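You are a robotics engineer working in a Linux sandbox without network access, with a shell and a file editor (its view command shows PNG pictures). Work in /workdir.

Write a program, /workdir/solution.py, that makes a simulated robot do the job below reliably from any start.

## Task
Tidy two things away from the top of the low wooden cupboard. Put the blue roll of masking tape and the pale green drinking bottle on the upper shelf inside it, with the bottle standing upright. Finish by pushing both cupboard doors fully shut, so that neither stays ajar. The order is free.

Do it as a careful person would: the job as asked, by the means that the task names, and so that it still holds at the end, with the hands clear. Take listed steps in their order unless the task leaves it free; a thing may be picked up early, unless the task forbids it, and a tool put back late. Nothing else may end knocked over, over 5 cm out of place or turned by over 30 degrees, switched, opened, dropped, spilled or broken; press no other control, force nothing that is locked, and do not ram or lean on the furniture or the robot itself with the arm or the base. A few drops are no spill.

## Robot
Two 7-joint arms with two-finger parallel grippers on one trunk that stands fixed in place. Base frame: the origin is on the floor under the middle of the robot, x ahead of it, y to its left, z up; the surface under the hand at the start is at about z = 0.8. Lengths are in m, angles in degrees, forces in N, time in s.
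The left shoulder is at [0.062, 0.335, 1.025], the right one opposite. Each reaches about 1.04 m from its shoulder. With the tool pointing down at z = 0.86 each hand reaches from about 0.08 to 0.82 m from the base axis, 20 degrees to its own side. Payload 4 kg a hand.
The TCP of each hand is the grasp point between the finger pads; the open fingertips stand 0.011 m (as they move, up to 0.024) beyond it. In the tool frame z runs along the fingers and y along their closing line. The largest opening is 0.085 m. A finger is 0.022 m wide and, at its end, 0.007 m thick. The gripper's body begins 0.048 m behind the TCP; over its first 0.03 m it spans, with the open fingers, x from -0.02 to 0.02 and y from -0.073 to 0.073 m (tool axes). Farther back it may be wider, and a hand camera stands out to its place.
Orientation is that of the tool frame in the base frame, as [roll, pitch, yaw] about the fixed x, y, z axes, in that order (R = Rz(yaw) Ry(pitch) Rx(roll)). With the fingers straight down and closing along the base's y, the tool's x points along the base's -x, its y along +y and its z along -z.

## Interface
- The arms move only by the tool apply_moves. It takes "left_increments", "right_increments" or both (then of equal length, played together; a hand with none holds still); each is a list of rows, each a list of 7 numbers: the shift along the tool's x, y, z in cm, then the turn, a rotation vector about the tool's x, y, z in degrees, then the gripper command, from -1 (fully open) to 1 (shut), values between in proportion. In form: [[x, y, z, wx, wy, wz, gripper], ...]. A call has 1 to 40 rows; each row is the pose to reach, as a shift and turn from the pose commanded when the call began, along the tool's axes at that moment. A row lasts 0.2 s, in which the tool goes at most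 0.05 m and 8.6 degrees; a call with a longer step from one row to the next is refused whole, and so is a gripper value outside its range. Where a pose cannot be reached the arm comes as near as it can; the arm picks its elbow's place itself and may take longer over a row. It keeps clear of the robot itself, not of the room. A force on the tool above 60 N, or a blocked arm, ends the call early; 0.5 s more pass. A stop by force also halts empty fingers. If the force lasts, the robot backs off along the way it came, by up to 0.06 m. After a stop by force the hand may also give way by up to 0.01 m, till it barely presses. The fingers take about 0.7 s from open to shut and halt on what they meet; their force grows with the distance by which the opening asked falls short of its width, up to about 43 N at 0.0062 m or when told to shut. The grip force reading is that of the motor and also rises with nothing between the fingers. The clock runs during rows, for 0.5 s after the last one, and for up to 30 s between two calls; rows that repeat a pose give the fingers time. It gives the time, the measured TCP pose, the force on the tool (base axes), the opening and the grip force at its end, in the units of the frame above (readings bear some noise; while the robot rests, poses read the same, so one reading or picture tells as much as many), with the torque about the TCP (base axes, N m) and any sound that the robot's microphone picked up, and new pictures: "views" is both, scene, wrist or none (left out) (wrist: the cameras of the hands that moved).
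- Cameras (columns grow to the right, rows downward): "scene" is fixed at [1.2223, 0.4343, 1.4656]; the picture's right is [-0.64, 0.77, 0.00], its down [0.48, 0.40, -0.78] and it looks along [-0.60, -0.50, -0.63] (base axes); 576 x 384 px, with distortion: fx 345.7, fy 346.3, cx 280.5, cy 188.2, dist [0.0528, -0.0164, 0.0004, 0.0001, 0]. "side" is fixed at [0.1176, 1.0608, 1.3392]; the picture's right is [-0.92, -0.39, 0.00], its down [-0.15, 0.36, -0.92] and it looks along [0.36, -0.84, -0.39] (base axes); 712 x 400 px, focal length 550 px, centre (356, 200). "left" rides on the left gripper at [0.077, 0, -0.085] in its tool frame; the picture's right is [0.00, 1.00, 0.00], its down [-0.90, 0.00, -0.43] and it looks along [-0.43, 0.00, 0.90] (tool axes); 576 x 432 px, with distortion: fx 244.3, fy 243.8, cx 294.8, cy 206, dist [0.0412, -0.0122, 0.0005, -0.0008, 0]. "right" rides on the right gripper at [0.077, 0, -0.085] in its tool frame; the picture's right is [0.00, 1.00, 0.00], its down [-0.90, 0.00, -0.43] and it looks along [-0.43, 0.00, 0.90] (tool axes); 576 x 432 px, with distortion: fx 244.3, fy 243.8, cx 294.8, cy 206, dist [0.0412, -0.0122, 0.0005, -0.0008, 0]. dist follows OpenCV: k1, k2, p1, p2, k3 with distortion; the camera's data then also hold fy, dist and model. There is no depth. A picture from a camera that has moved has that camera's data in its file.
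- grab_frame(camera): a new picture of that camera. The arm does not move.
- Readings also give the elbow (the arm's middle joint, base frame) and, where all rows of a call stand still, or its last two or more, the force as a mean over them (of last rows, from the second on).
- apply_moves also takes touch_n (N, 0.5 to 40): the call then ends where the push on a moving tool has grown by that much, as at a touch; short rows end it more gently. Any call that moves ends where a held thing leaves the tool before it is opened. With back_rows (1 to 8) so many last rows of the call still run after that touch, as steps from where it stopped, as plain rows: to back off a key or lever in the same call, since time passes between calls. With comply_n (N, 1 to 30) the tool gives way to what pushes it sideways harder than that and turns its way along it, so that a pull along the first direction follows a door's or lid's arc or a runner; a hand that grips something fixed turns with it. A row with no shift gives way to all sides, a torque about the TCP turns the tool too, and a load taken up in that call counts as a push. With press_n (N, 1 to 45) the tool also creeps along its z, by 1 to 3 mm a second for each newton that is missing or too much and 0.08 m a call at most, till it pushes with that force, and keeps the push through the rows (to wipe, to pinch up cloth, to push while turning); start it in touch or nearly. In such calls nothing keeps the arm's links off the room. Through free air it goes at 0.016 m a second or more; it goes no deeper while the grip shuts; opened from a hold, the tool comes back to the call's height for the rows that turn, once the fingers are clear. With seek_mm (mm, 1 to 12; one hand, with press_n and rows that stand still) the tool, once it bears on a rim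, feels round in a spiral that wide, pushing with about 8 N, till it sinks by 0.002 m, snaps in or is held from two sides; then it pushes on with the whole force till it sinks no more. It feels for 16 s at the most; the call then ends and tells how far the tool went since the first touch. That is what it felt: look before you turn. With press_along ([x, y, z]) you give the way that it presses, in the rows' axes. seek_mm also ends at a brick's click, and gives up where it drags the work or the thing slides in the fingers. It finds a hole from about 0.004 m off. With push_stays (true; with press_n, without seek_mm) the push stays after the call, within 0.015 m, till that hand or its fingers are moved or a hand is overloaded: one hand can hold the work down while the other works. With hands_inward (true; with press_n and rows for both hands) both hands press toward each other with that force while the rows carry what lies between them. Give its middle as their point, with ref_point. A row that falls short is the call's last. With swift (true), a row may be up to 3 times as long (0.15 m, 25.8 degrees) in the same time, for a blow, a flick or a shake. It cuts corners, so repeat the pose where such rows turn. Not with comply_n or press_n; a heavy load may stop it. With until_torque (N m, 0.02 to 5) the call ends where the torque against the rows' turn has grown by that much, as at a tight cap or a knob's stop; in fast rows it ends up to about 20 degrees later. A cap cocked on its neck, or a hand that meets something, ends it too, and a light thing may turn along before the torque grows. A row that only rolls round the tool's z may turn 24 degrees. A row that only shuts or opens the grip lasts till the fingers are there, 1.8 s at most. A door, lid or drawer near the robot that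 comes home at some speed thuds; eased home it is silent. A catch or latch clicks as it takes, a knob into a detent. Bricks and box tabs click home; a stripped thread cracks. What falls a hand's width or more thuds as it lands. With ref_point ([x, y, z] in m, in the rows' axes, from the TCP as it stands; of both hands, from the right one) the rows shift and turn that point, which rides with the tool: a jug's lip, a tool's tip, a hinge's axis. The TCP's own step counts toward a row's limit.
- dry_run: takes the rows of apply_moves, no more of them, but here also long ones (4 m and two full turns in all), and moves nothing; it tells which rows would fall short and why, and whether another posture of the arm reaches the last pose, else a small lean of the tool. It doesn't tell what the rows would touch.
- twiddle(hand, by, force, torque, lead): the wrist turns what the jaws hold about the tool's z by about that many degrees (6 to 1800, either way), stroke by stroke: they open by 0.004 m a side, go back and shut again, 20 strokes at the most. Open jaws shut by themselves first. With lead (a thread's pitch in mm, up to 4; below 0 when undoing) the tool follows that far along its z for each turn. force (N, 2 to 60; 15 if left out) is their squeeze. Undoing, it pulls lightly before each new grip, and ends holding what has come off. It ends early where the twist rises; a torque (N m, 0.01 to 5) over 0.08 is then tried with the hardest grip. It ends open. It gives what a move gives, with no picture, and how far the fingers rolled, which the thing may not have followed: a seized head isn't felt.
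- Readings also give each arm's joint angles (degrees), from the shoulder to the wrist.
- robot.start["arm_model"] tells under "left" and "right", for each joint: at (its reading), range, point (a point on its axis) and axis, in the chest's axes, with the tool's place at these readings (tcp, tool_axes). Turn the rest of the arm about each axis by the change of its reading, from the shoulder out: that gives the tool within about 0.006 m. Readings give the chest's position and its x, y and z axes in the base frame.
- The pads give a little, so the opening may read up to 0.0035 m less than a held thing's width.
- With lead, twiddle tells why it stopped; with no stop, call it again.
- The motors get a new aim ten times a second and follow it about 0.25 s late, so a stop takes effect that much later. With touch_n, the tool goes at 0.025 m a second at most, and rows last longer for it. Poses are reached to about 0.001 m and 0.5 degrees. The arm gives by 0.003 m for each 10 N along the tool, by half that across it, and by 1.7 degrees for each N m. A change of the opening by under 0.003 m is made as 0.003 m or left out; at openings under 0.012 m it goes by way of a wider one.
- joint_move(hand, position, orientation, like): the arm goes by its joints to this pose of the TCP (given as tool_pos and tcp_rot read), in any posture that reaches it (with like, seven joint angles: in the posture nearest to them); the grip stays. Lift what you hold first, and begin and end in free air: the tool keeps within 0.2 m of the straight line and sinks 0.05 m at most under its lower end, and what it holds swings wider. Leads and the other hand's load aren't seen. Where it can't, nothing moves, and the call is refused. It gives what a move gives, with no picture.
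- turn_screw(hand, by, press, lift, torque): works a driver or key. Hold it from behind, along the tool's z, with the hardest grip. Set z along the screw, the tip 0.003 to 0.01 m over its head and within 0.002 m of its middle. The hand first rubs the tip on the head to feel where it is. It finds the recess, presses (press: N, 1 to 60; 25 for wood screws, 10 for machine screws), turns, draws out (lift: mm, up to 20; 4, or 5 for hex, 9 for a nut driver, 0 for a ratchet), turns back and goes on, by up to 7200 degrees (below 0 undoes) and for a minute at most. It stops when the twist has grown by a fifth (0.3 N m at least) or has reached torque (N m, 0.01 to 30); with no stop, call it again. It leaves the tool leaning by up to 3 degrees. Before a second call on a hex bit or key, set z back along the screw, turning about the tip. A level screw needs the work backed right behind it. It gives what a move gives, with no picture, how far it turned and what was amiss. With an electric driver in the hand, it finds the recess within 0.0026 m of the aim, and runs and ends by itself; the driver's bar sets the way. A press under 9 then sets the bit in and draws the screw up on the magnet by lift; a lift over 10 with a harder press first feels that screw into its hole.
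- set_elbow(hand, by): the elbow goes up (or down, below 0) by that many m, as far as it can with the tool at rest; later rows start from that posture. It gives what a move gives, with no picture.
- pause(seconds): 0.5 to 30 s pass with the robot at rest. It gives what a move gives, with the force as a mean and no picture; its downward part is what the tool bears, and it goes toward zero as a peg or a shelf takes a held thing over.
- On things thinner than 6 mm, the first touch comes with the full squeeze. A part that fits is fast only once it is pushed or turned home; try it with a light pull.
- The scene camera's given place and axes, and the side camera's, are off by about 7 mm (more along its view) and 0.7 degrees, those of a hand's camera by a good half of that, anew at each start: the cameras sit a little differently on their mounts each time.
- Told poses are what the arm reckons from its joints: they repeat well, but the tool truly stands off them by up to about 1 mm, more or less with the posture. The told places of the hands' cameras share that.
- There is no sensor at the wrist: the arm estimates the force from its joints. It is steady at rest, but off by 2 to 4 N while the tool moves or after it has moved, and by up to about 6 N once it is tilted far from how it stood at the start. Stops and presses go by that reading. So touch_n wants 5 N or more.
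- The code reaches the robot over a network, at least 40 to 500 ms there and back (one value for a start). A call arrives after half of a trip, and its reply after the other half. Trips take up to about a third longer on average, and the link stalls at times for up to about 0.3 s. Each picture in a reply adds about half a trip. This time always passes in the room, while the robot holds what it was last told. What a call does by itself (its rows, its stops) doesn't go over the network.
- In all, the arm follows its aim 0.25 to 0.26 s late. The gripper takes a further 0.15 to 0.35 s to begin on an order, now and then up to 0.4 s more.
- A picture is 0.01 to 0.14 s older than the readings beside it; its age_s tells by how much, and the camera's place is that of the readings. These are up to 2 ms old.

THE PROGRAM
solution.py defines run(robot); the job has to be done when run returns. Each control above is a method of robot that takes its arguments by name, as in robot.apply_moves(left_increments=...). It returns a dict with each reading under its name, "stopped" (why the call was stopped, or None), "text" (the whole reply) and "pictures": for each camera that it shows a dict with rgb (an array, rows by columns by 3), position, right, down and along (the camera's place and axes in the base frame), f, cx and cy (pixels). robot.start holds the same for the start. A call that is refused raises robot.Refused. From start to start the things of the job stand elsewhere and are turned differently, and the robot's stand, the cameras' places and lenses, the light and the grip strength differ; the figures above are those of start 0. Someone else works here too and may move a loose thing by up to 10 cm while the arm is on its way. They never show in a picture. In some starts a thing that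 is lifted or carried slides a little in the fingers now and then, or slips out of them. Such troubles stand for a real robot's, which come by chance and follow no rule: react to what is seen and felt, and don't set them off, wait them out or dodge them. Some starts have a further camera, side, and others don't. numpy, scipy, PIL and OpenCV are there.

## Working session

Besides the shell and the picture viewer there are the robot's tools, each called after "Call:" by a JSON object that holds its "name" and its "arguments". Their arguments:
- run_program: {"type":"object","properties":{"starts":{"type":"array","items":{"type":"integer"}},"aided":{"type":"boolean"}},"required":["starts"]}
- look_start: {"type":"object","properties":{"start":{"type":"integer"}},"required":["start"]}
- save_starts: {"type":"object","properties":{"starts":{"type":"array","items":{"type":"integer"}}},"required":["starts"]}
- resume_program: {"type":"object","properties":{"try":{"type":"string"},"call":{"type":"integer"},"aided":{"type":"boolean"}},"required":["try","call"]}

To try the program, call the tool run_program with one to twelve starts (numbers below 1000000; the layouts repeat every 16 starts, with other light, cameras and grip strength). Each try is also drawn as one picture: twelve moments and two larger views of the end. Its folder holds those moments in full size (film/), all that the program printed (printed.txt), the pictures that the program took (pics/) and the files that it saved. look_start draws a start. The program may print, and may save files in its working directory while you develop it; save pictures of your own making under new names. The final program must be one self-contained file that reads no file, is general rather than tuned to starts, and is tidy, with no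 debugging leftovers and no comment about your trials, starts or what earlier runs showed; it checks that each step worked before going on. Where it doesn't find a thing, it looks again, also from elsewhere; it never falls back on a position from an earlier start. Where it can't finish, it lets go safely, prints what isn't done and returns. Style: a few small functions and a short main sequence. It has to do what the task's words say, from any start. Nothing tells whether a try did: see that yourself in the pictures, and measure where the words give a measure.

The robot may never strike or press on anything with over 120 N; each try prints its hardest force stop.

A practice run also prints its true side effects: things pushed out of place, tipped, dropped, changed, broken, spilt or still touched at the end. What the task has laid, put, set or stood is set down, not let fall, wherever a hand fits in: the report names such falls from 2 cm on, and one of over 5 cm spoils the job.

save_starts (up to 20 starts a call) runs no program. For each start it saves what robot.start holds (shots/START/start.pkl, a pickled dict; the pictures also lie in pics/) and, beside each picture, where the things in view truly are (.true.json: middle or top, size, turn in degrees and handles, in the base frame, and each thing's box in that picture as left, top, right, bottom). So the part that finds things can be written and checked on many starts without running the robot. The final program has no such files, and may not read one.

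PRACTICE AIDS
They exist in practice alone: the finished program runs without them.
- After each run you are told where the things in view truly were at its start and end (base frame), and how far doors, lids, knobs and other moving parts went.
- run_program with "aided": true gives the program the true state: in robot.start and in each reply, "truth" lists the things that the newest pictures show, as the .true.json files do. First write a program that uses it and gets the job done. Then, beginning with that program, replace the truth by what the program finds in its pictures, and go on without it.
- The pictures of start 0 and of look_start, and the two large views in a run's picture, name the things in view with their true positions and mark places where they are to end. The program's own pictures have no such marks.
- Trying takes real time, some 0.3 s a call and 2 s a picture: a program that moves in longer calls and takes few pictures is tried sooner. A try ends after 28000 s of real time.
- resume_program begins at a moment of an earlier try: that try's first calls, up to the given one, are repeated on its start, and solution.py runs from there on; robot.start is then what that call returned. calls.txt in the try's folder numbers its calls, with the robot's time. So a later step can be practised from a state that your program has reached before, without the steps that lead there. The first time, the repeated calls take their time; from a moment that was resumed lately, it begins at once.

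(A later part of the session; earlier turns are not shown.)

View /workdir/pics/m_scene_0.png

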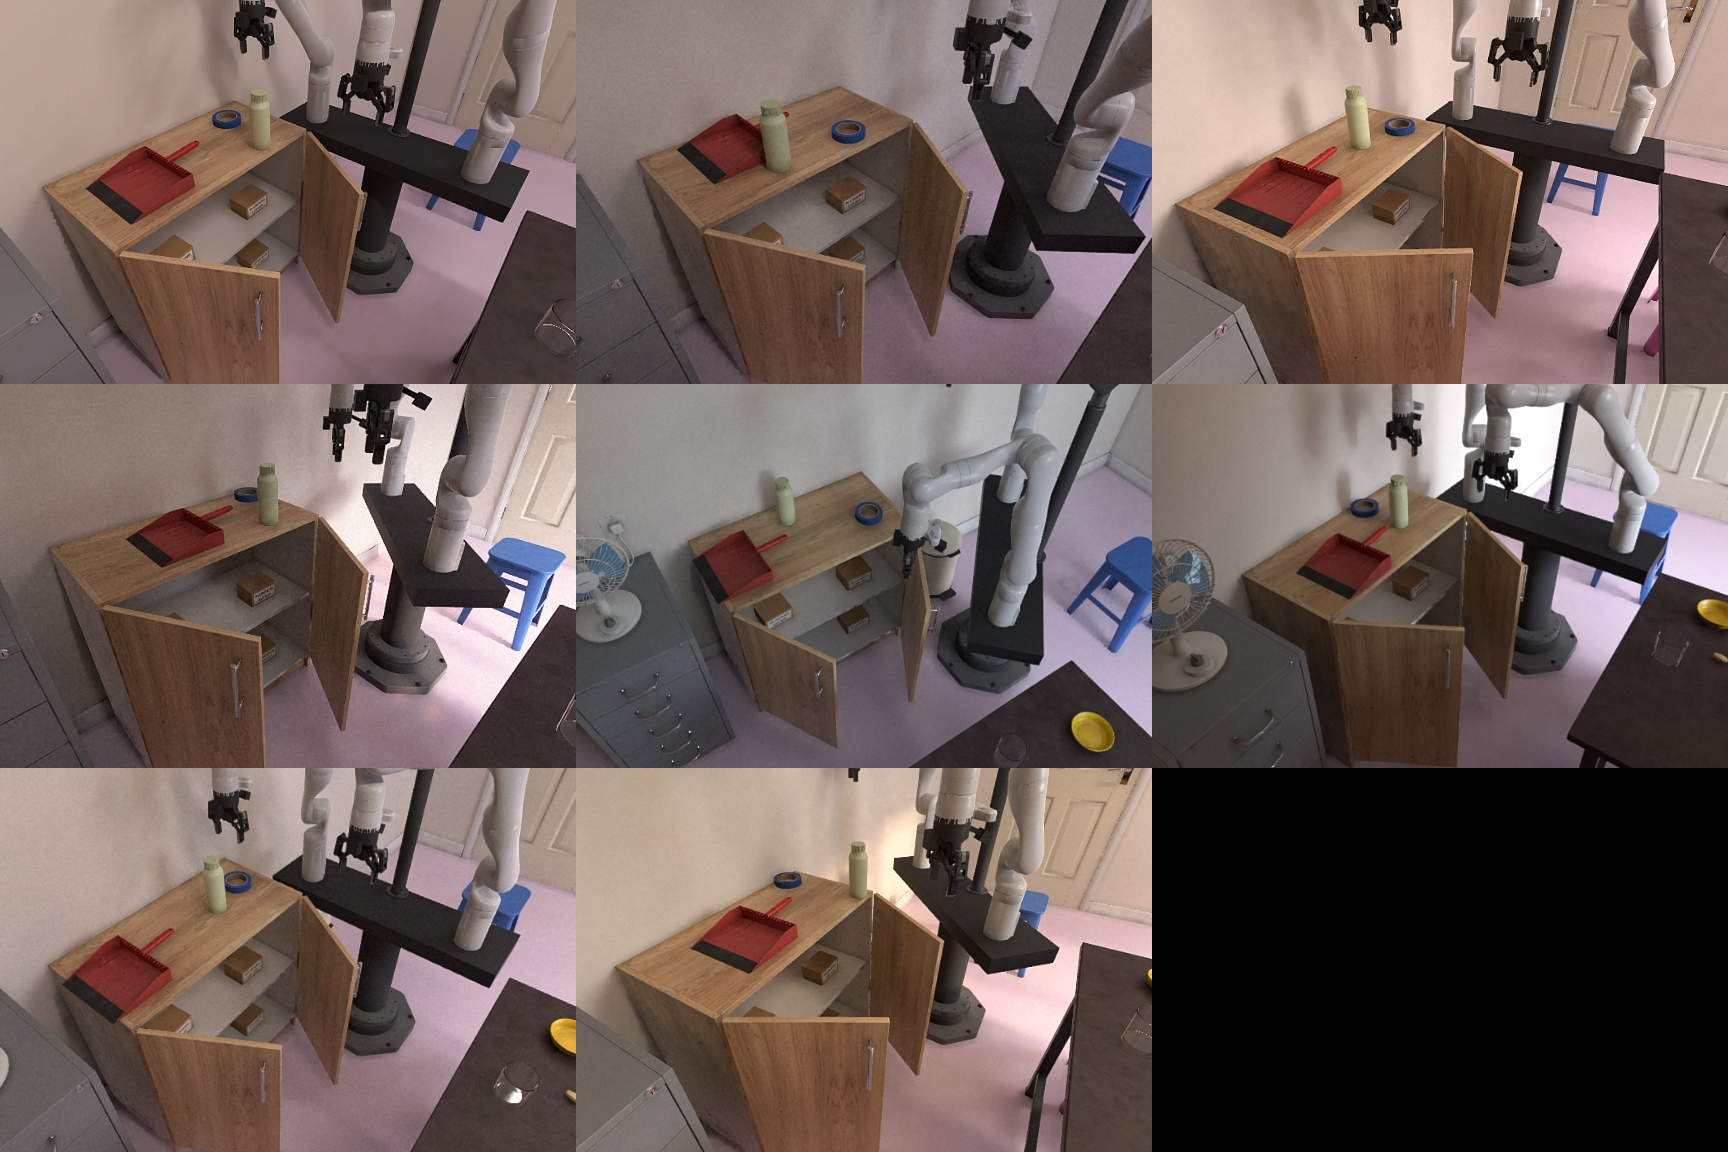

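View /workdir/pics/m_scene_1.png

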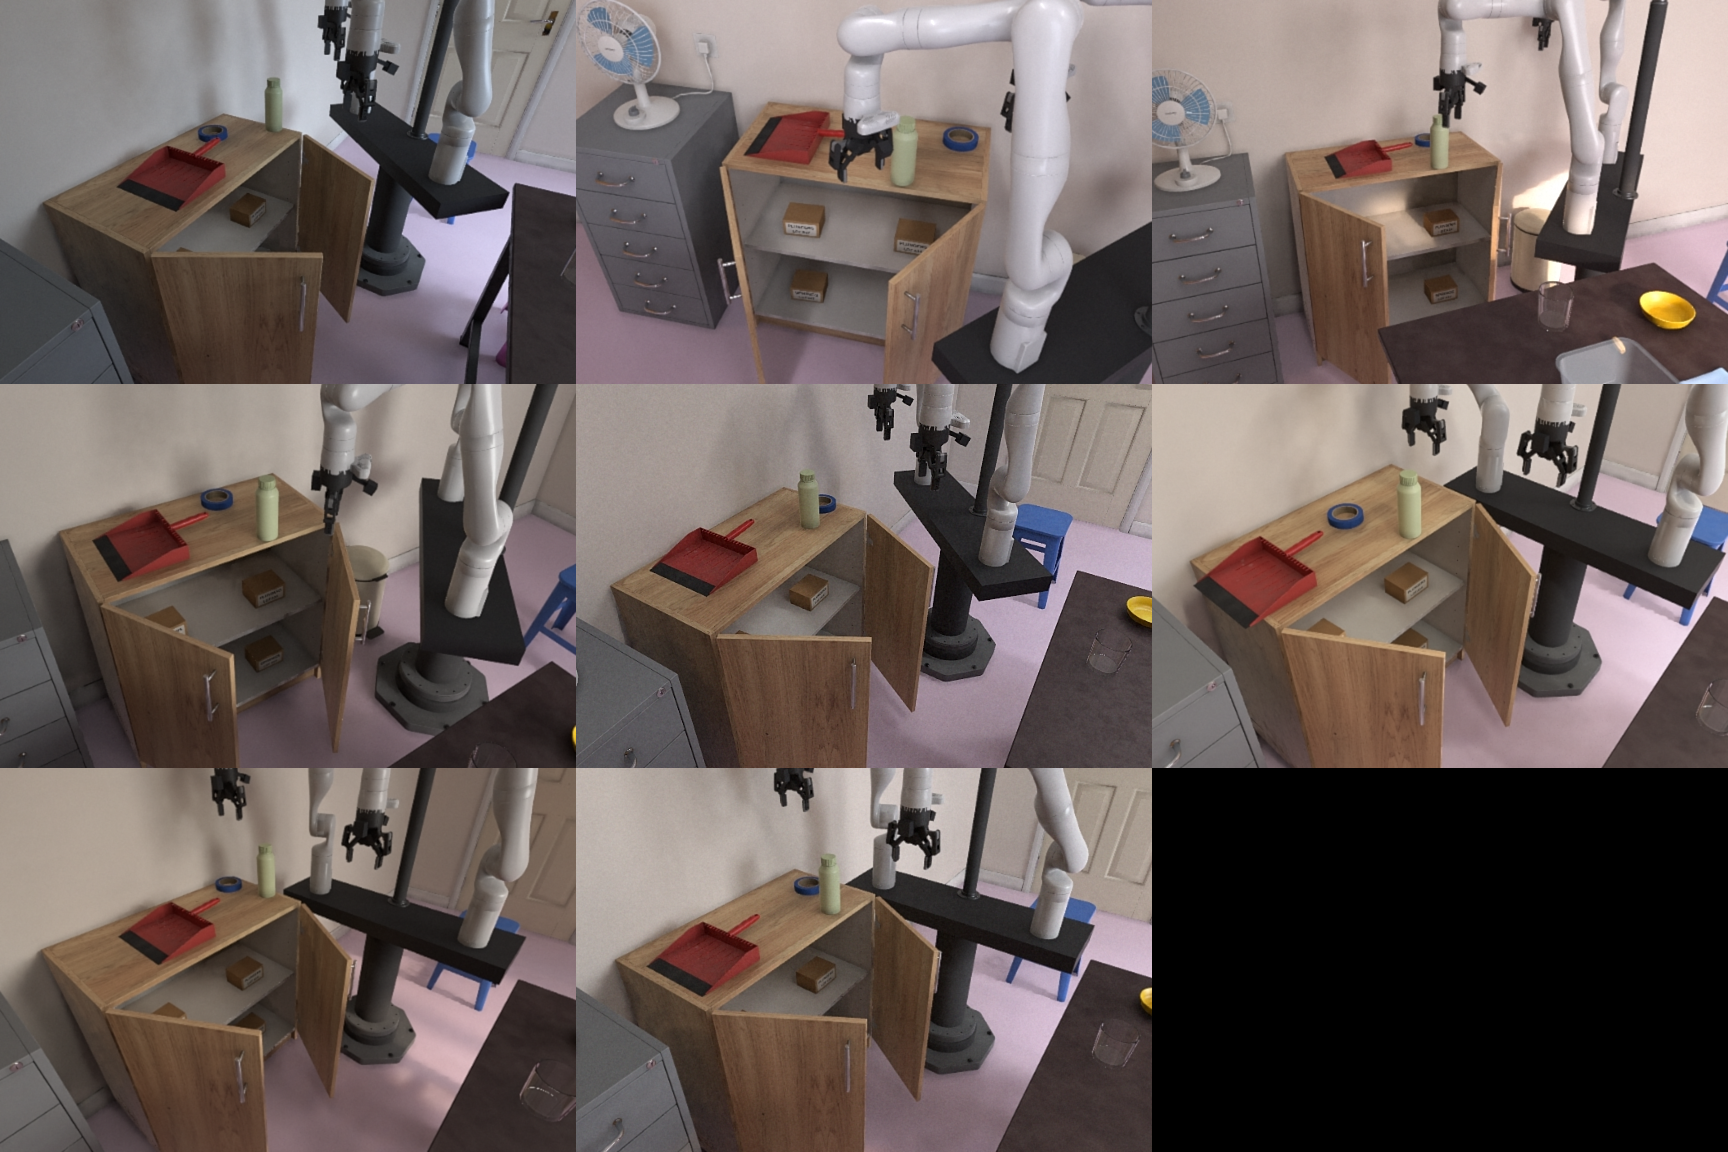

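View /workdir/pics/m_left_0.png

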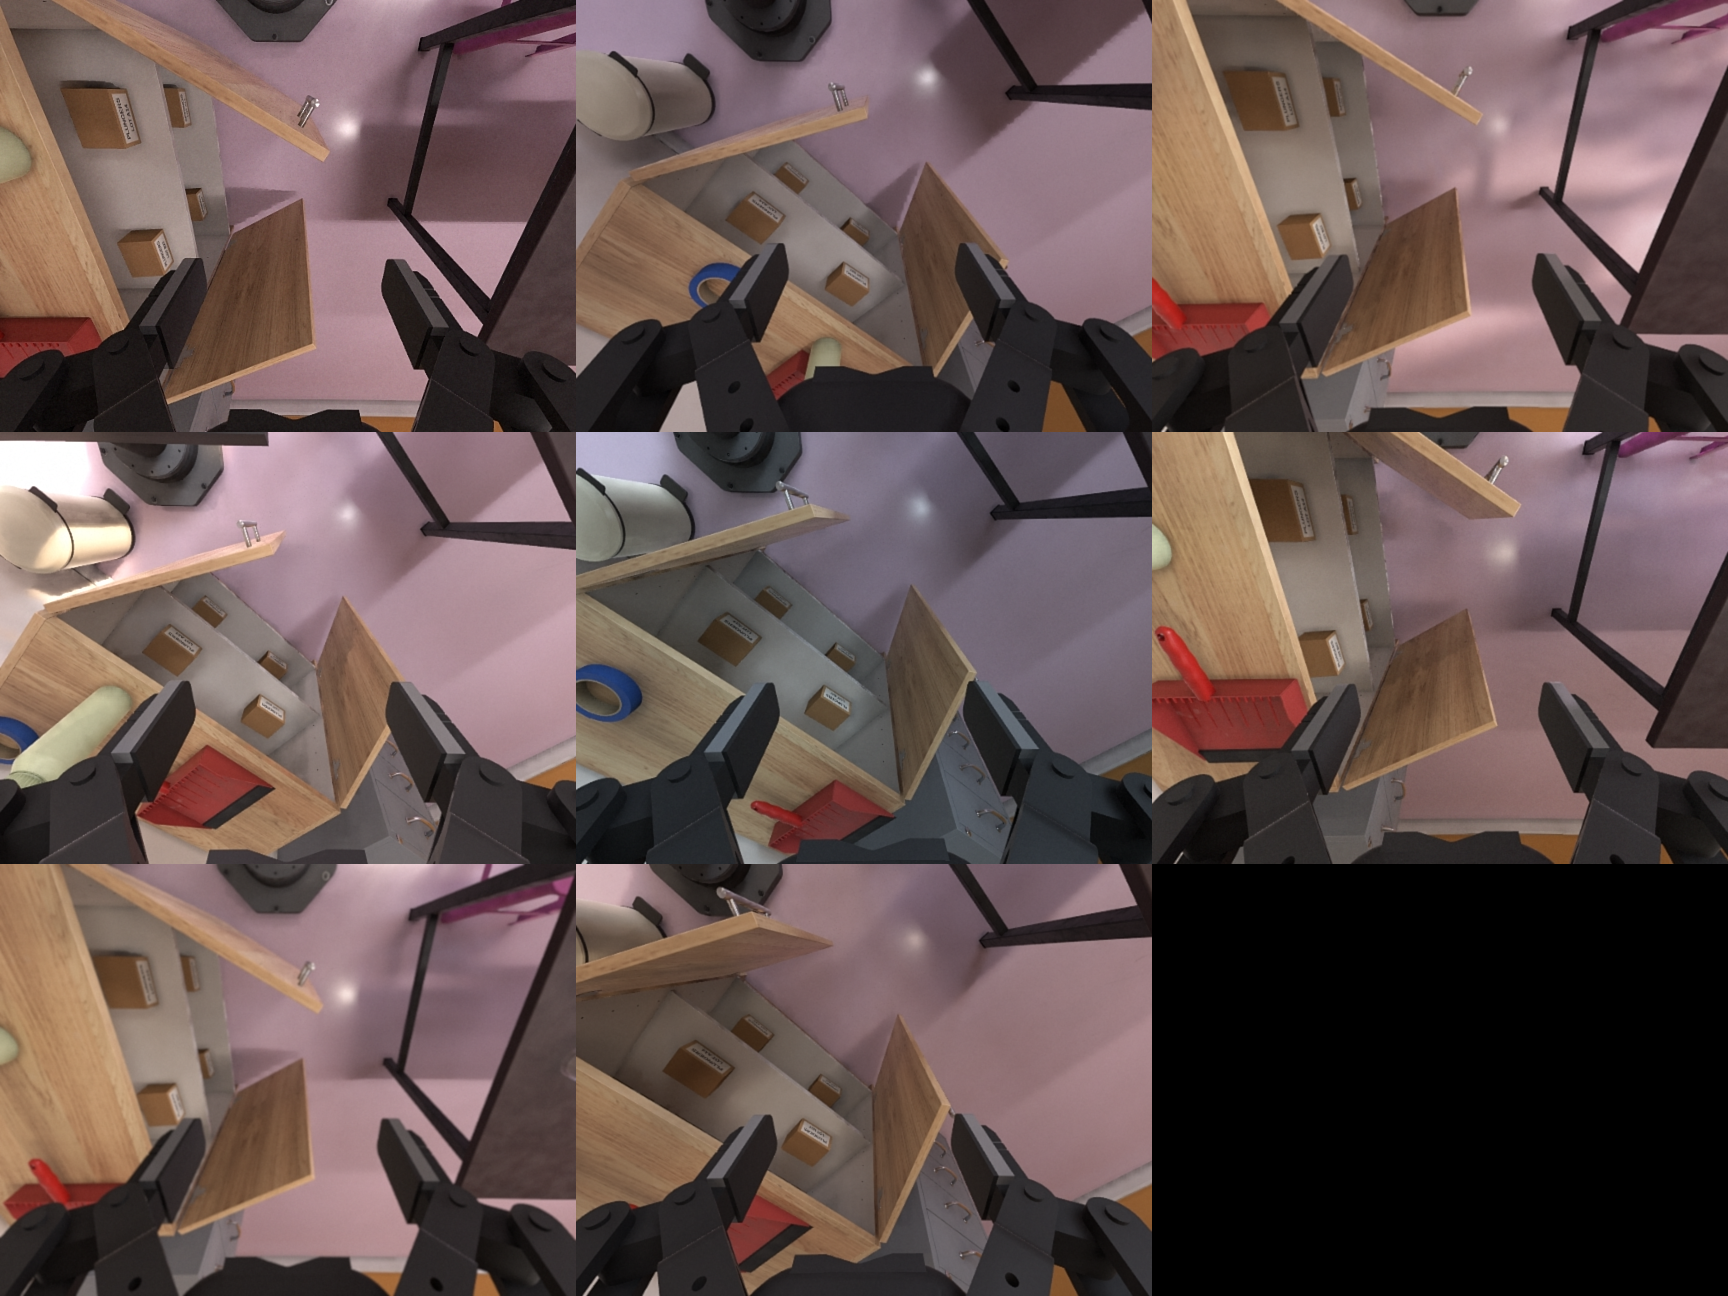

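View /workdir/pics/m_right_0.png

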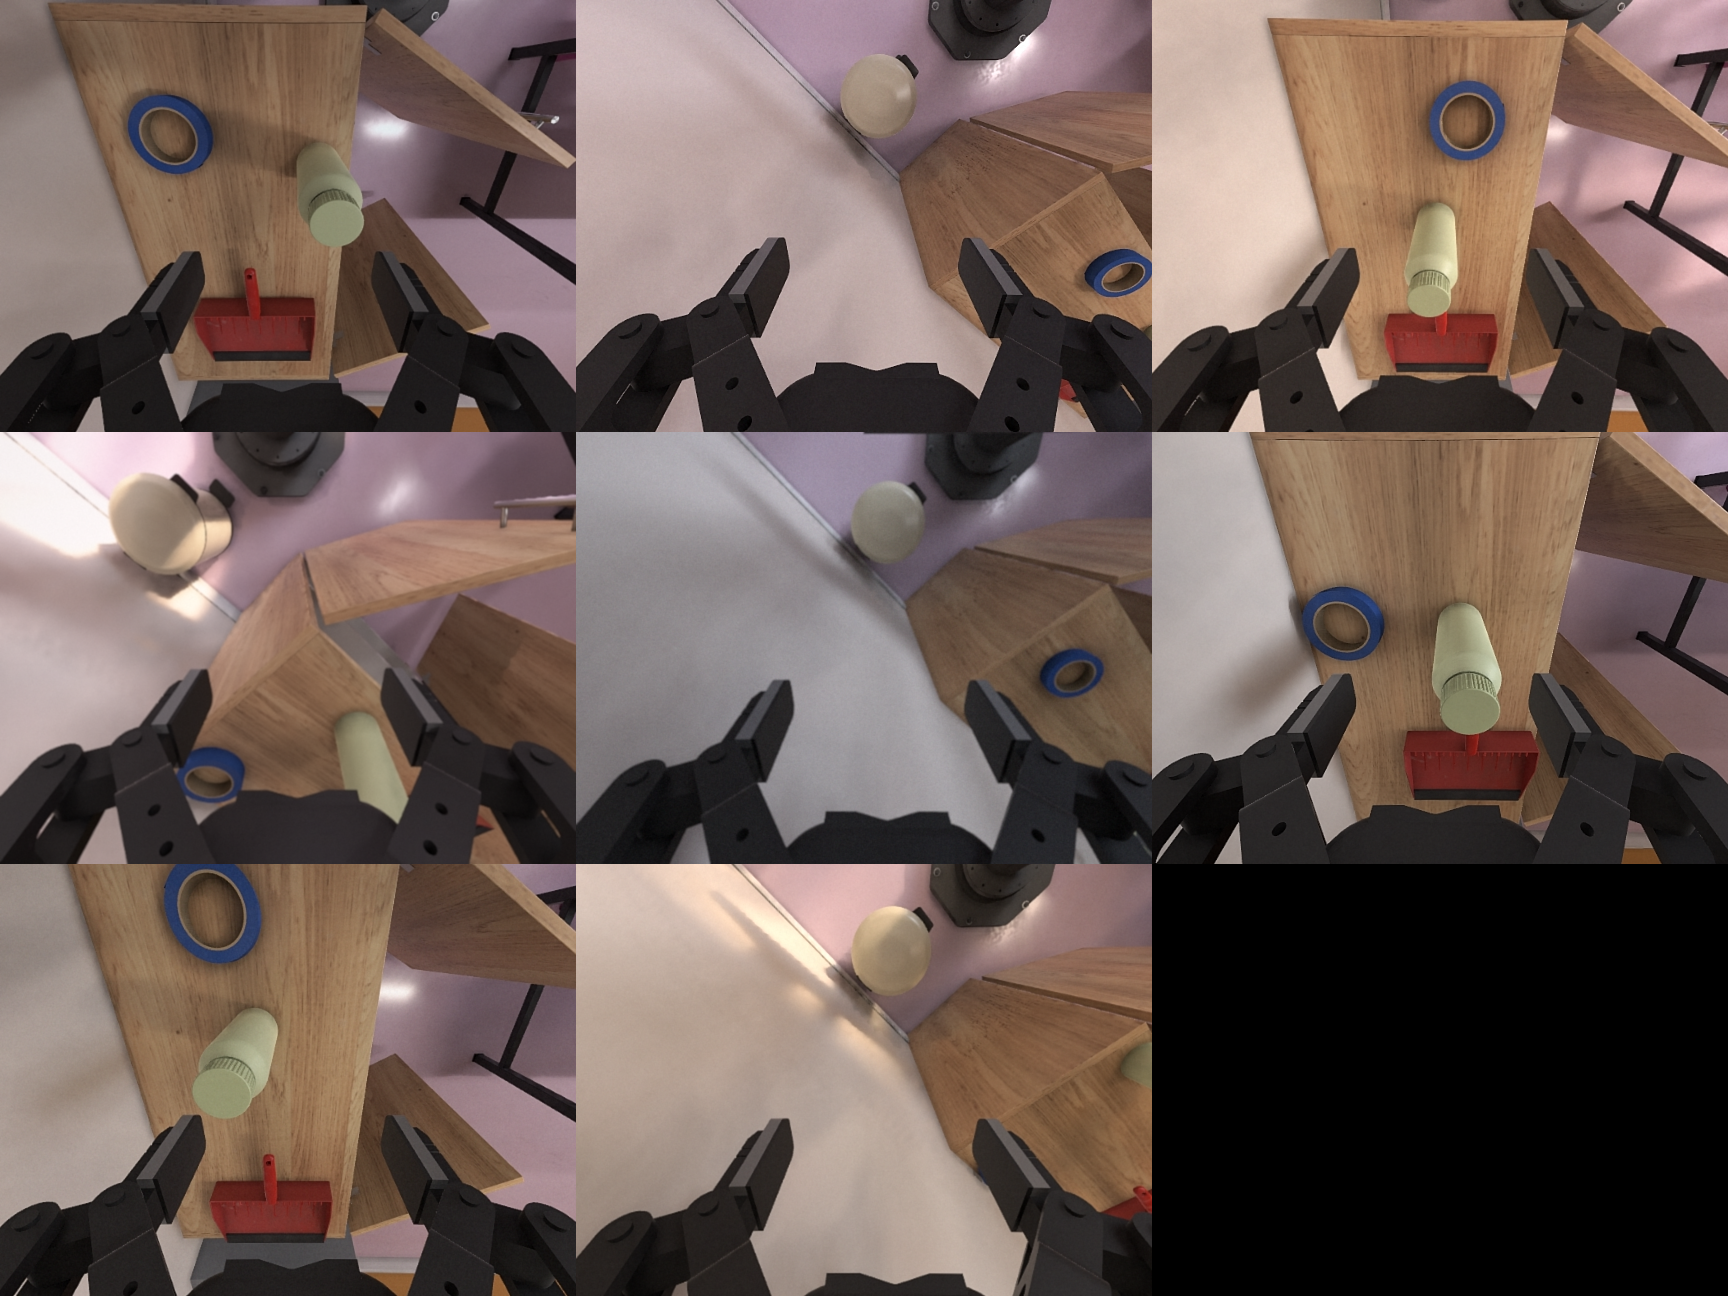

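View /workdir/pics/m_side_0.png

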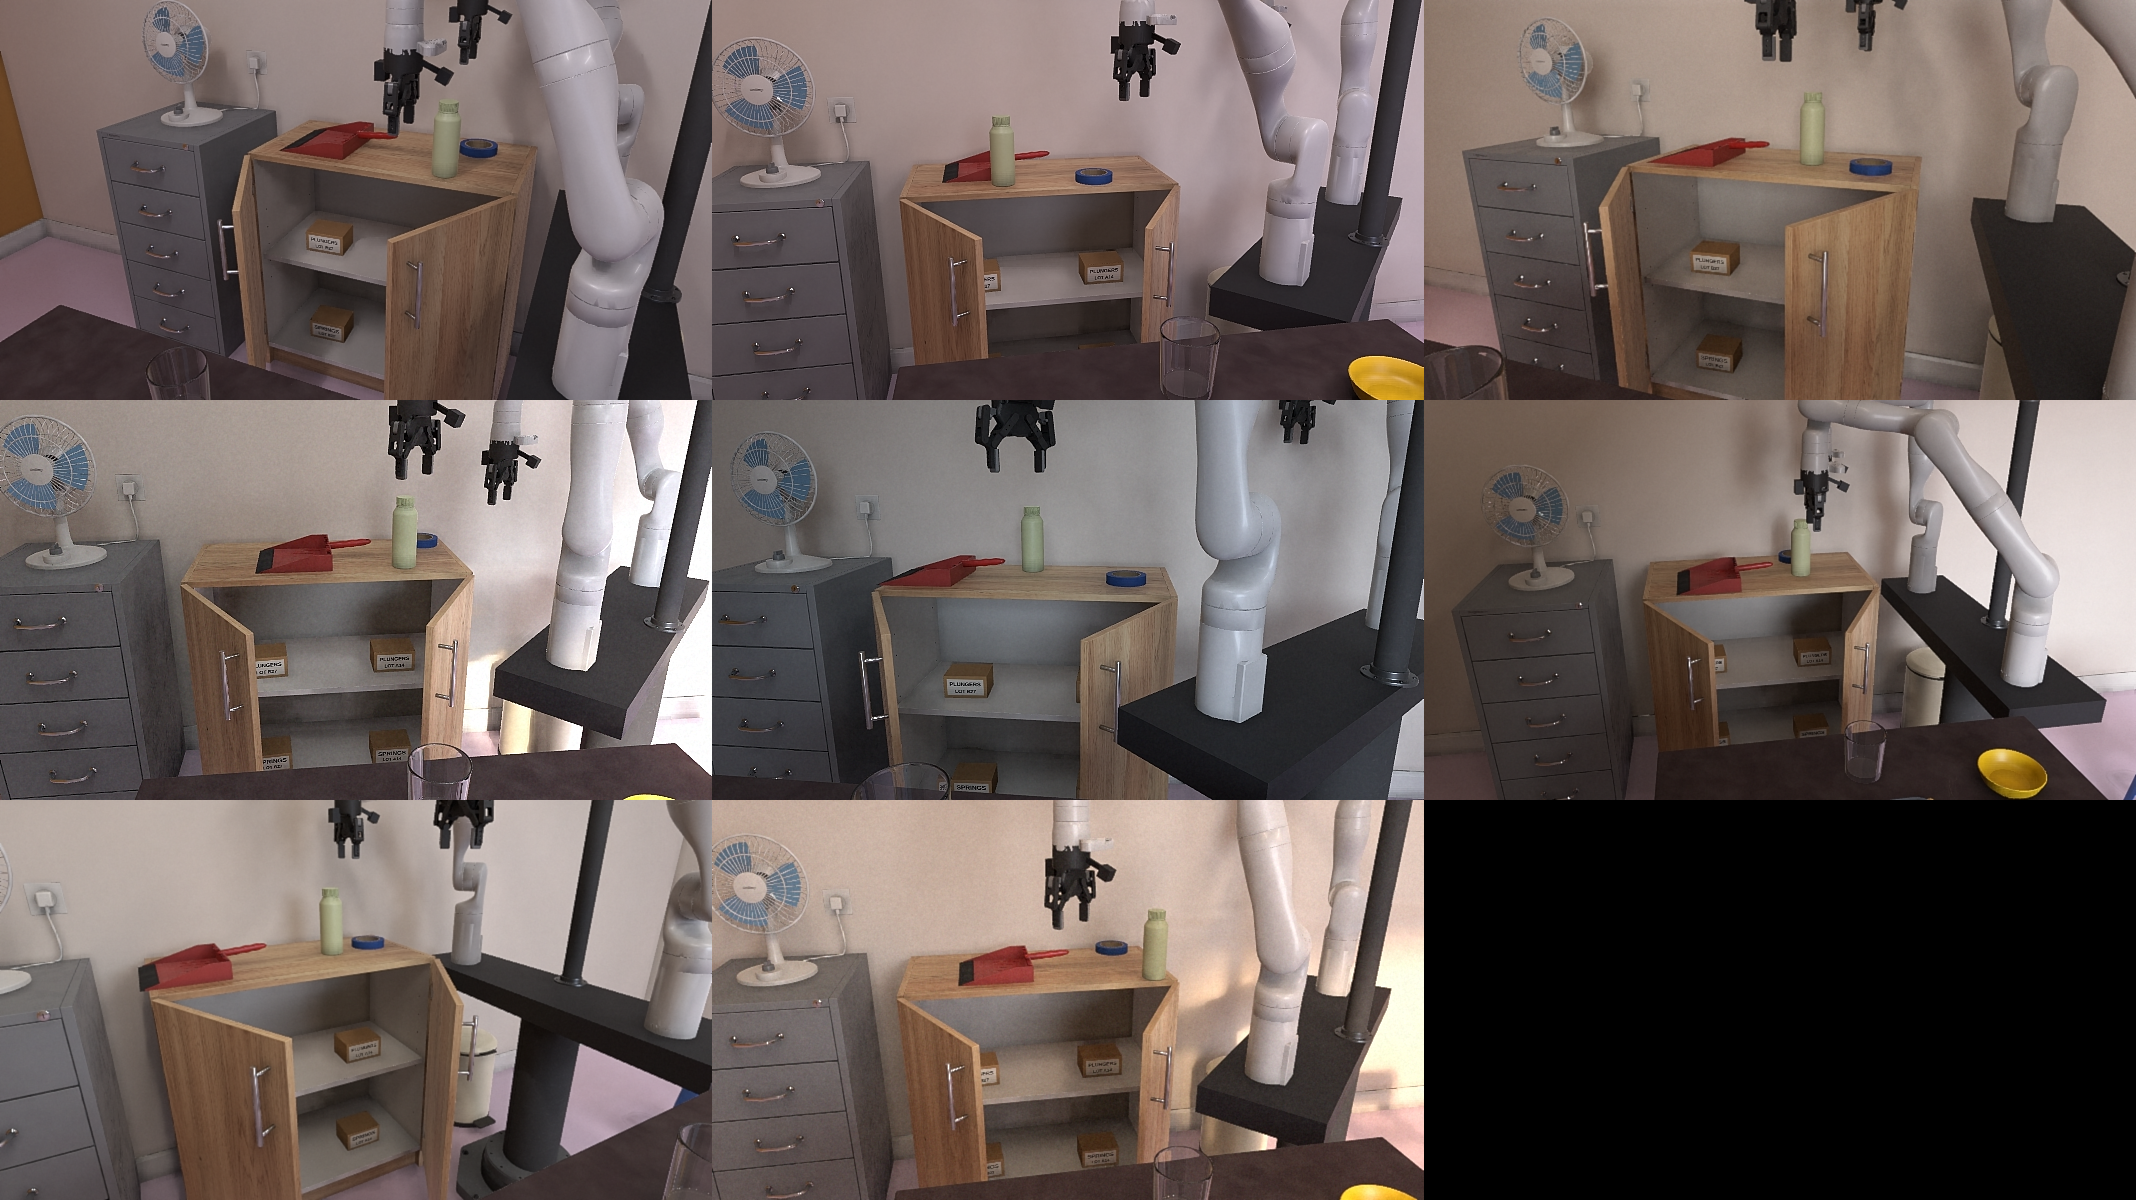

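```bash
mkdir -p /workdir/dev && cd /workdir && cat > dev/base.py <<'EOF'
import numpy as np, cv2, pickle, os, time
from scipy.spatial.transform import Rotation as Rot

def pose_of(r, hand):
    return np.array(r[hand+'_tool_pos']), Rot.from_euler('xyz', r[hand+'_tcp_rot'], degrees=True).as_matrix()

def line_rows(p0, R0, p1, R1, grip, step=0.03, turn=6):
    d = R0.T @ (p1-p0); w = Rot.from_matrix(R0.T @ R1).as_rotvec(degrees=True)
    n = int(max(1, np.ceil(np.linalg.norm(d)/step), np.ceil(np.linalg.norm(w)/turn)))
    return [[*(d*100*k/n), *(w*k/n), grip] for k in range(1, n+1)]

def tool_R(az, pitch):
    a, t = np.radians(az), np.radians(pitch)
    z = np.array([np.cos(a)*np.cos(t), np.sin(a)*np.cos(t), -np.sin(t)])
    y = np.array([np.sin(a), -np.cos(a), 0])
    return np.column_stack([np.cross(y, z), y, z])
EOF
cat dev/base.py > solution.py; cat >> solution.py <<'EOF'

def run(robot):
    print(os.getcwd(), os.listdir('.'))
    print([m for m in dir(robot) if not m.startswith('_')])
    log = []
    r = robot.start
    print(r.keys())
    def go(hand, p1, R1, **kw):
        nonlocal r
        p0, R0 = pose_of(r, hand)
        rows = line_rows(p0, R0, np.array(p1), R1, -1)
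        r = robot.apply_moves(**{hand+'_increments': [[float(v) for v in x] for x in rows]}, **kw)
        log.append((hand, p1, R1, {k: v for k, v in r.items() if k != 'pictures'}))
        print(hand, len(rows), r['clock'], r[hand+'_tool_pos'], r[hand+'_tcp_rot'], r[hand+'_joint angles'], r[hand+'_elbow'], r['stopped'])
    p, R = pose_of(r, 'left')
    for k in range(2):
        go('left', p+[0, 0.2, 0.1], R)
        go('left', p+[0.15, 0.2, 0.1], R)
        go('left', p+[0.15, 0., 0.1], R)
        go('left', p, R)
    print(r['text'])
    r = robot.set_elbow(hand='left', by=-0.1)
    print(r['text'])
    go('left', p, R)
    go('left', p+[0, 0, 0.01], R)
    for k in range(2):
        go('left', p+[0, 0.2, 0.1], R)
        go('left', p+[0.15, 0.2, 0.1], R)
        go('left', p+[0.15, 0., 0.1], R)
        go('left', p, R)
    r = robot.joint_move(hand='left', position=[float(v) for v in p], orientation=[180, 0, 180], like=robot.start['left_joint angles'])
    print(r['text'])
    d = robot.dry_run(left_increments=[[0,0,10,0,0,0,-1],[-60,0,10,0,0,0,-1]])
    print(d)
    pickle.dump(log, open('log.pkl', 'wb'))
EOF
```

```text
(no output)
```

Call:
{"name": "run_program", "arguments": {"starts": [0], "aided": true}}

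```text
start 0: the program ran to its end; ended at 41 s after 21 calls; force stops 0; side effects: none; picture: runs/002_start0/film.png
truly, at the start (base frame, m): masking tape middle [0.409, -0.524, 0.812], turned 128.0 degrees; top store cupboard shelf top [0.65, -0.445, 0.449], turned 180.0 degrees; green drinking bottle middle [0.454, -0.302, 0.899], turned 149.0 degrees; left store cupboard door middle [0.941, -0.06, 0.441], turned to 60.0 degrees (shut 0.0, open 108.0); right store cupboard door middle [0.359, -0.06, 0.441], turned to 60.0 degrees (shut 0.0, open 108.0); bottle cap middle [0.454, -0.302, 0.99], turned 149.0 degrees
truly, at the end (base frame, m): masking tape middle [0.409, -0.524, 0.812], turned 128.0 degrees; top store cupboard shelf top [0.65, -0.445, 0.449], turned 180.0 degrees; green drinking bottle middle [0.454, -0.302, 0.899], turned 149.0 degrees; left store cupboard door middle [0.941, -0.06, 0.441], turned to 60.0 degrees (shut 0.0, open 108.0); right store cupboard door middle [0.359, -0.06, 0.441], turned to 60.0 degrees (shut 0.0, open 108.0); bottle cap middle [0.454, -0.302, 0.99], turned 149.0 degrees
truly, parts that move: left store cupboard door turns from 0 (shut) to 108 (open) degrees: 60 at the start, 60 to 60 on the way, 60 at the end; right store cupboard door turns from 0 (shut) to 108 (open) degrees: 60 at the start, 60 to 60 on the way, 60 at the end
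71.9] [0.147, 0.318, 1.4361] None
left 5 35.2 [0.6046, 0.269, 1.1395] [179.9, 0.0, -179.5] [7.6, 35.5, 3.5, 39.4, -2.0, 105.2, 174.3] [0.303, 0.3029, 1.367] None
left 7 37.3 [0.602, 0.0782, 1.1385] [-179.9, 0.6, 179.8] [25.1, 48.4, 1.8, 14.2, -1.3, 116.7, 155.6] [0.347, 0.2008, 1.3039] None
left 6 39.3 [0.4543, 0.0688, 1.0409] [-179.8, 0.1, 179.9] [32.0, 23.0, -2.0, 78.5, 0.7, 78.4, 146.1] [0.2021, 0.2479, 1.4121] None
clock: 40.9
left_tool_pos: [0.4548, 0.0679, 1.0398]
left_tcp_rot: [-179.8, 0.0, 179.9]
left_ft_force: [0.1, 0.6, -0.9]
left_torque: [0.1, 0.05, -0.16]
left_opening: 0.0851
left_gripper_force: 0.1
left_joint angles: [21.3, 24.5, -18.8, 77.9, 7.7, 78.8, 140.1]
left_elbow: [0.223, 0.2732, 1.409]
right_tool_pos: [0.4217, -0.3436, 1.108]
right_tcp_rot: [-180.0, 0.1, 179.9]
right_ft_force: [1.4, -1.1, 0.4]
right_torque: [0.16, 0.16, -0.09]
right_opening: 0.0851
right_gripper_force: 0.0
right_joint angles: [117.6, -36.4, 76.0, 89.6, 35.7, 98.5, 141.2]
right_elbow: [0.182, -0.5419, 1.3671]
chest position: [-0.0, 0.0001, 1.0247]
chest axes: [[1.0, 0.0, 0.0], [0.0, 1.0, 0.0], [0.0, 0.0, 1.0]]
{'stopped': None, 'text': 'left hand would fall short: row 2 (row 2: joint 4 at its end (1 is at the shoulder); short by 0.344 m and 0.0 degrees; no clear posture reaches the last pose from here)', 'left hand would fall short': 'row 2 (row 2: joint 4 at its end (1 is at the shoulder); short by 0.344 m and 0.0 degrees; no clear posture reaches the last pose from here)', 'truth': [{'name': 'masking tape', 'centre': [0.409, -0.524, 0.812], 'size': [0.112, 0.112, 0.025], 'yaw': 128.0, 'tilt': 0, 'foot_top_z': [0.8, 0.825]}, {'name': 'top store cupboard shelf', 'top': [0.65, -0.445, 0.449], 'size': [0.756, 0.364], 'yaw': 180.0}, {'name': 'green drinking bottle', 'centre': [0.454, -0.302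, 0.899], 'size': [0.07, 0.07, 0.198], 'yaw': 149.0, 'tilt': 0, 'foot_top_z': [0.8, 0.998]}, {'name': 'left store cupboard door', 'centre': [0.941, -0.06, 0.441], 'handles': [[0.905, 0.096, 0.67]], 'moves': 'turns', 'axis': [0.0, 0.0, -1.0], 'pivot': [1.048, -0.228, 0.44], 'now': 60.0, 'shut_open': [0.0, 108.0]}, {'name': 'right store cupboard door', 'centre': [0.359, -0.06, 0.441], 'handles': [[0.395, 0.096, 0.67]], 'moves': 'turns', 'axis': [0.0, 0.0, 1.0], 'pivot': [0.251, -0.228, 0.44], 'now': 60.0, 'shut_open': [0.0, 108.0]}, {'name': 'bottle cap', 'centre': [0.454, -0.302, 0.99], 'size': [0.05, 0.05, 0.022], 'yaw': 149.0, 'tilt': 0, 'foot_top_z': [0.979, 1.001]}], 'pictures': {}}
```

```bash
cd /workdir; ls -R runs | head -50; cat runs/002_start0/printed.txt | cut -c1-400 | grep -v "^right_\|^chest"; cat runs/002_start0/calls.txt | cut -c1-200
```

```text
runs:
002_start0

runs/002_start0:
calls.txt
film
film.png
log.pkl
pics
printed.txt
solution.py

runs/002_start0/film:
00_0s.png
01_6s.png
02_6s.png
03_12s.png
04_20s.png
05_20s.png
06_26s.png
07_26s.png
08_31s.png
09_37s.png
10_37s.png
11_41s.png

runs/002_start0/pics:
000_left.json
000_left.png
000_right.json
000_right.png
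000_scene.json
000_scene.png
000_side.json
000_side.png
/workdir/runs/002_start0 ['.link', 'solution.py', 'printed.txt', 'pics']
['Refused', 'start']
dict_keys(['stopped', 'text', 'clock', 'left_tool_pos', 'left_tcp_rot', 'left_ft_force', 'left_torque', 'left_opening', 'left_gripper_force', 'left_joint angles', 'left_elbow', 'right_tool_pos', 'right_tcp_rot', 'right_ft_force', 'right_torque', 'right_opening', 'right_gripper_force', 'right_joint angles', 'right_elbow', 'chest position', 'chest axes', 'truth', 'pictures', 'arm_model'])
left 8 2.3 [0.4537, 0.2683, 1.1404] [-179.9, 0.1, -180.0] [-2.9, 12.3, -15.2, 75.7, 3.1, 92.3, 168.2] [0.1471, 0.34, 1.436] None
left 6 4.1 [0.6057, 0.2679, 1.1389] [180.0, -0.1, -180.0] [1.5, 36.6, -13.8, 38.6, 8.5, 105.6, 169.7] [0.3101, 0.3289, 1.363] None
left 7 6.4 [0.6029, 0.0791, 1.1374] [-179.7, 0.3, -179.9] [24.5, 49.1, -1.3, 13.1, 1.0, 117.4, 155.1] [0.3521, 0.203, 1.3] None
left 6 8.4 [0.4546, 0.069, 1.0398] [179.9, 0.2, -179.9] [31.3, 23.2, -3.3, 78.3, 1.5, 78.5, 145.3] [0.2041, 0.2488, 1.412] None
left 8 10.7 [0.4558, 0.2683, 1.1411] [-180.0, 0.1, 180.0] [9.5, 11.8, 1.1, 75.7, -0.2, 92.5, 171.5] [0.1462, 0.321, 1.4372] None
left 5 12.3 [0.6038, 0.2676, 1.1387] [179.8, -0.3, 179.7] [7.9, 35.6, 3.8, 39.3, -2.1, 105.4, 175.0] [0.3041, 0.302, 1.367] None
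left 7 14.4 [0.6041, 0.0858, 1.1391] [-179.9, 0.2, -179.7] [24.3, 49.1, 2.3, 12.6, -1.9, 118.1, 156.0] [0.3521, 0.2038, 1.2999] None
left 7 16.6 [0.4546, 0.0694, 1.0397] [-179.9, 0.3, 179.8] [30.4, 23.0, -4.4, 78.6, 1.8, 78.1, 145.3] [0.2041, 0.2518, 1.412] None
clock: 16.6
left_tool_pos: [0.4546, 0.0694, 1.0397]
left_tcp_rot: [-179.9, 0.3, 179.8]
left_ft_force: [-0.1, 1.4, -1.6]
left_torque: [0.02, 0.06, -0.23]
left_opening: 0.0851
left_gripper_force: 0.1
left_joint angles: [30.4, 23.0, -4.4, 78.6, 1.8, 78.1, 145.3]
left_elbow: [0.2041, 0.2518, 1.412]
left joints allow a turn about the tool's z of: [30.0, -360.0]
clock: 20.1
left_tool_pos: [0.4554, 0.0696, 1.0395]
left_tcp_rot: [-179.8, 0.1, 179.8]
left_ft_force: [2.0, 2.1, -1.2]
left_torque: [-0.11, 0.08, -0.15]
left_opening: 0.0851
left_gripper_force: 0.0
left_joint angles: [-5.3, 48.6, -87.4, 77.0, 49.0, 96.5, 107.0]
left_elbow: [0.3689, 0.37, 1.3081]
left 1 21.0 [0.4542, 0.0682, 1.0409] [-179.9, 0.2, 179.8] [-5.1, 48.4, -87.3, 76.9, 48.9, 96.5, 106.9] [0.3681, 0.369, 1.3091] None
left 1 21.8 [0.4545, 0.0687, 1.049] [179.7, -0.1, -179.7] [-4.4, 47.9, -87.0, 75.1, 48.3, 98.0, 107.2] [0.366, 0.365, 1.3117] None
left 8 24.0 [0.4552, 0.2685, 1.1404] [-179.9, 0.0, -179.8] [-37.5, 37.4, -94.8, 74.3, 38.8, 105.2, 133.3] [0.251, 0.4919, 1.363] None
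left 5 25.6 [0.6048, 0.2662, 1.1392] [-179.8, -0.3, 179.6] [-12.1, 47.8, -75.2, 37.3, 51.7, 115.0, 152.2] [0.3579, 0.4039, 1.312] None
left 7 29.0 [0.6035, 0.0789, 1.138] [179.8, 0.8, -179.9] [24.9, 48.9, 0.1, 13.4, 0.5, 117.1, 155.2] [0.3498, 0.201, 1.301] None
left 6 31.2 [0.4538, 0.0684, 1.0408] [-179.6, 0.1, 179.7] [30.5, 23.0, -4.2, 78.5, 1.4, 78.3, 145.6] [0.204, 0.251, 1.4119] None
left 8 33.6 [0.4548, 0.2677, 1.1405] [179.9, -0.4, 180.0] [11.5, 11.9, 3.6, 75.6, -0.7, 92.9, 171.9] [0.147, 0.318, 1.4361] None
left 5 35.2 [0.6046, 0.269, 1.1395] [179.9, 0.0, -179.5] [7.6, 35.5, 3.5, 39.4, -2.0, 105.2, 174.3] [0.303, 0.3029, 1.367] None
left 7 37.3 [0.602, 0.0782, 1.1385] [-179.9, 0.6, 179.8] [25.1, 48.4, 1.8, 14.2, -1.3, 116.7, 155.6] [0.347, 0.2008, 1.3039] None
left 6 39.3 [0.4543, 0.0688, 1.0409] [-179.8, 0.1, 179.9] [32.0, 23.0, -2.0, 78.5, 0.7, 78.4, 146.1] [0.2021, 0.2479, 1.4121] None
clock: 40.9
left_tool_pos: [0.4548, 0.0679, 1.0398]
left_tcp_rot: [-179.8, 0.0, 179.9]
left_ft_force: [0.1, 0.6, -0.9]
left_torque: [0.1, 0.05, -0.16]
left_opening: 0.0851
left_gripper_force: 0.1
left_joint angles: [21.3, 24.5, -18.8, 77.9, 7.7, 78.8, 140.1]
left_elbow: [0.223, 0.2732, 1.409]
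{'stopped': None, 'text': 'left hand would fall short: row 2 (row 2: joint 4 at its end (1 is at the shoulder); short by 0.344 m and 0.0 degrees; no clear posture reaches the last pose from here)', 'left hand would fall short': 'row 2 (row 2: joint 4 at its end (1 is at the shoulder); short by 0.344 m and 0.0 degrees; no clear posture reaches the last pose from here)', 'truth': [{'name': 'masking 
1 2.3 s apply_moves
2 4.1 s apply_moves
3 6.4 s apply_moves
4 8.4 s apply_moves
5 10.7 s apply_moves
6 12.3 s apply_moves
7 14.4 s apply_moves
8 16.6 s apply_moves
9 20.1 s set_elbow
10 21.0 s apply_moves
11 21.8 s apply_moves
12 24.0 s apply_moves
13 25.6 s apply_moves
14 29.0 s apply_moves
15 31.2 s apply_moves
16 33.6 s apply_moves
17 35.2 s apply_moves
18 37.3 s apply_moves
19 39.3 s apply_moves
20 40.9 s joint_move
21 41.1 s dry_run
```

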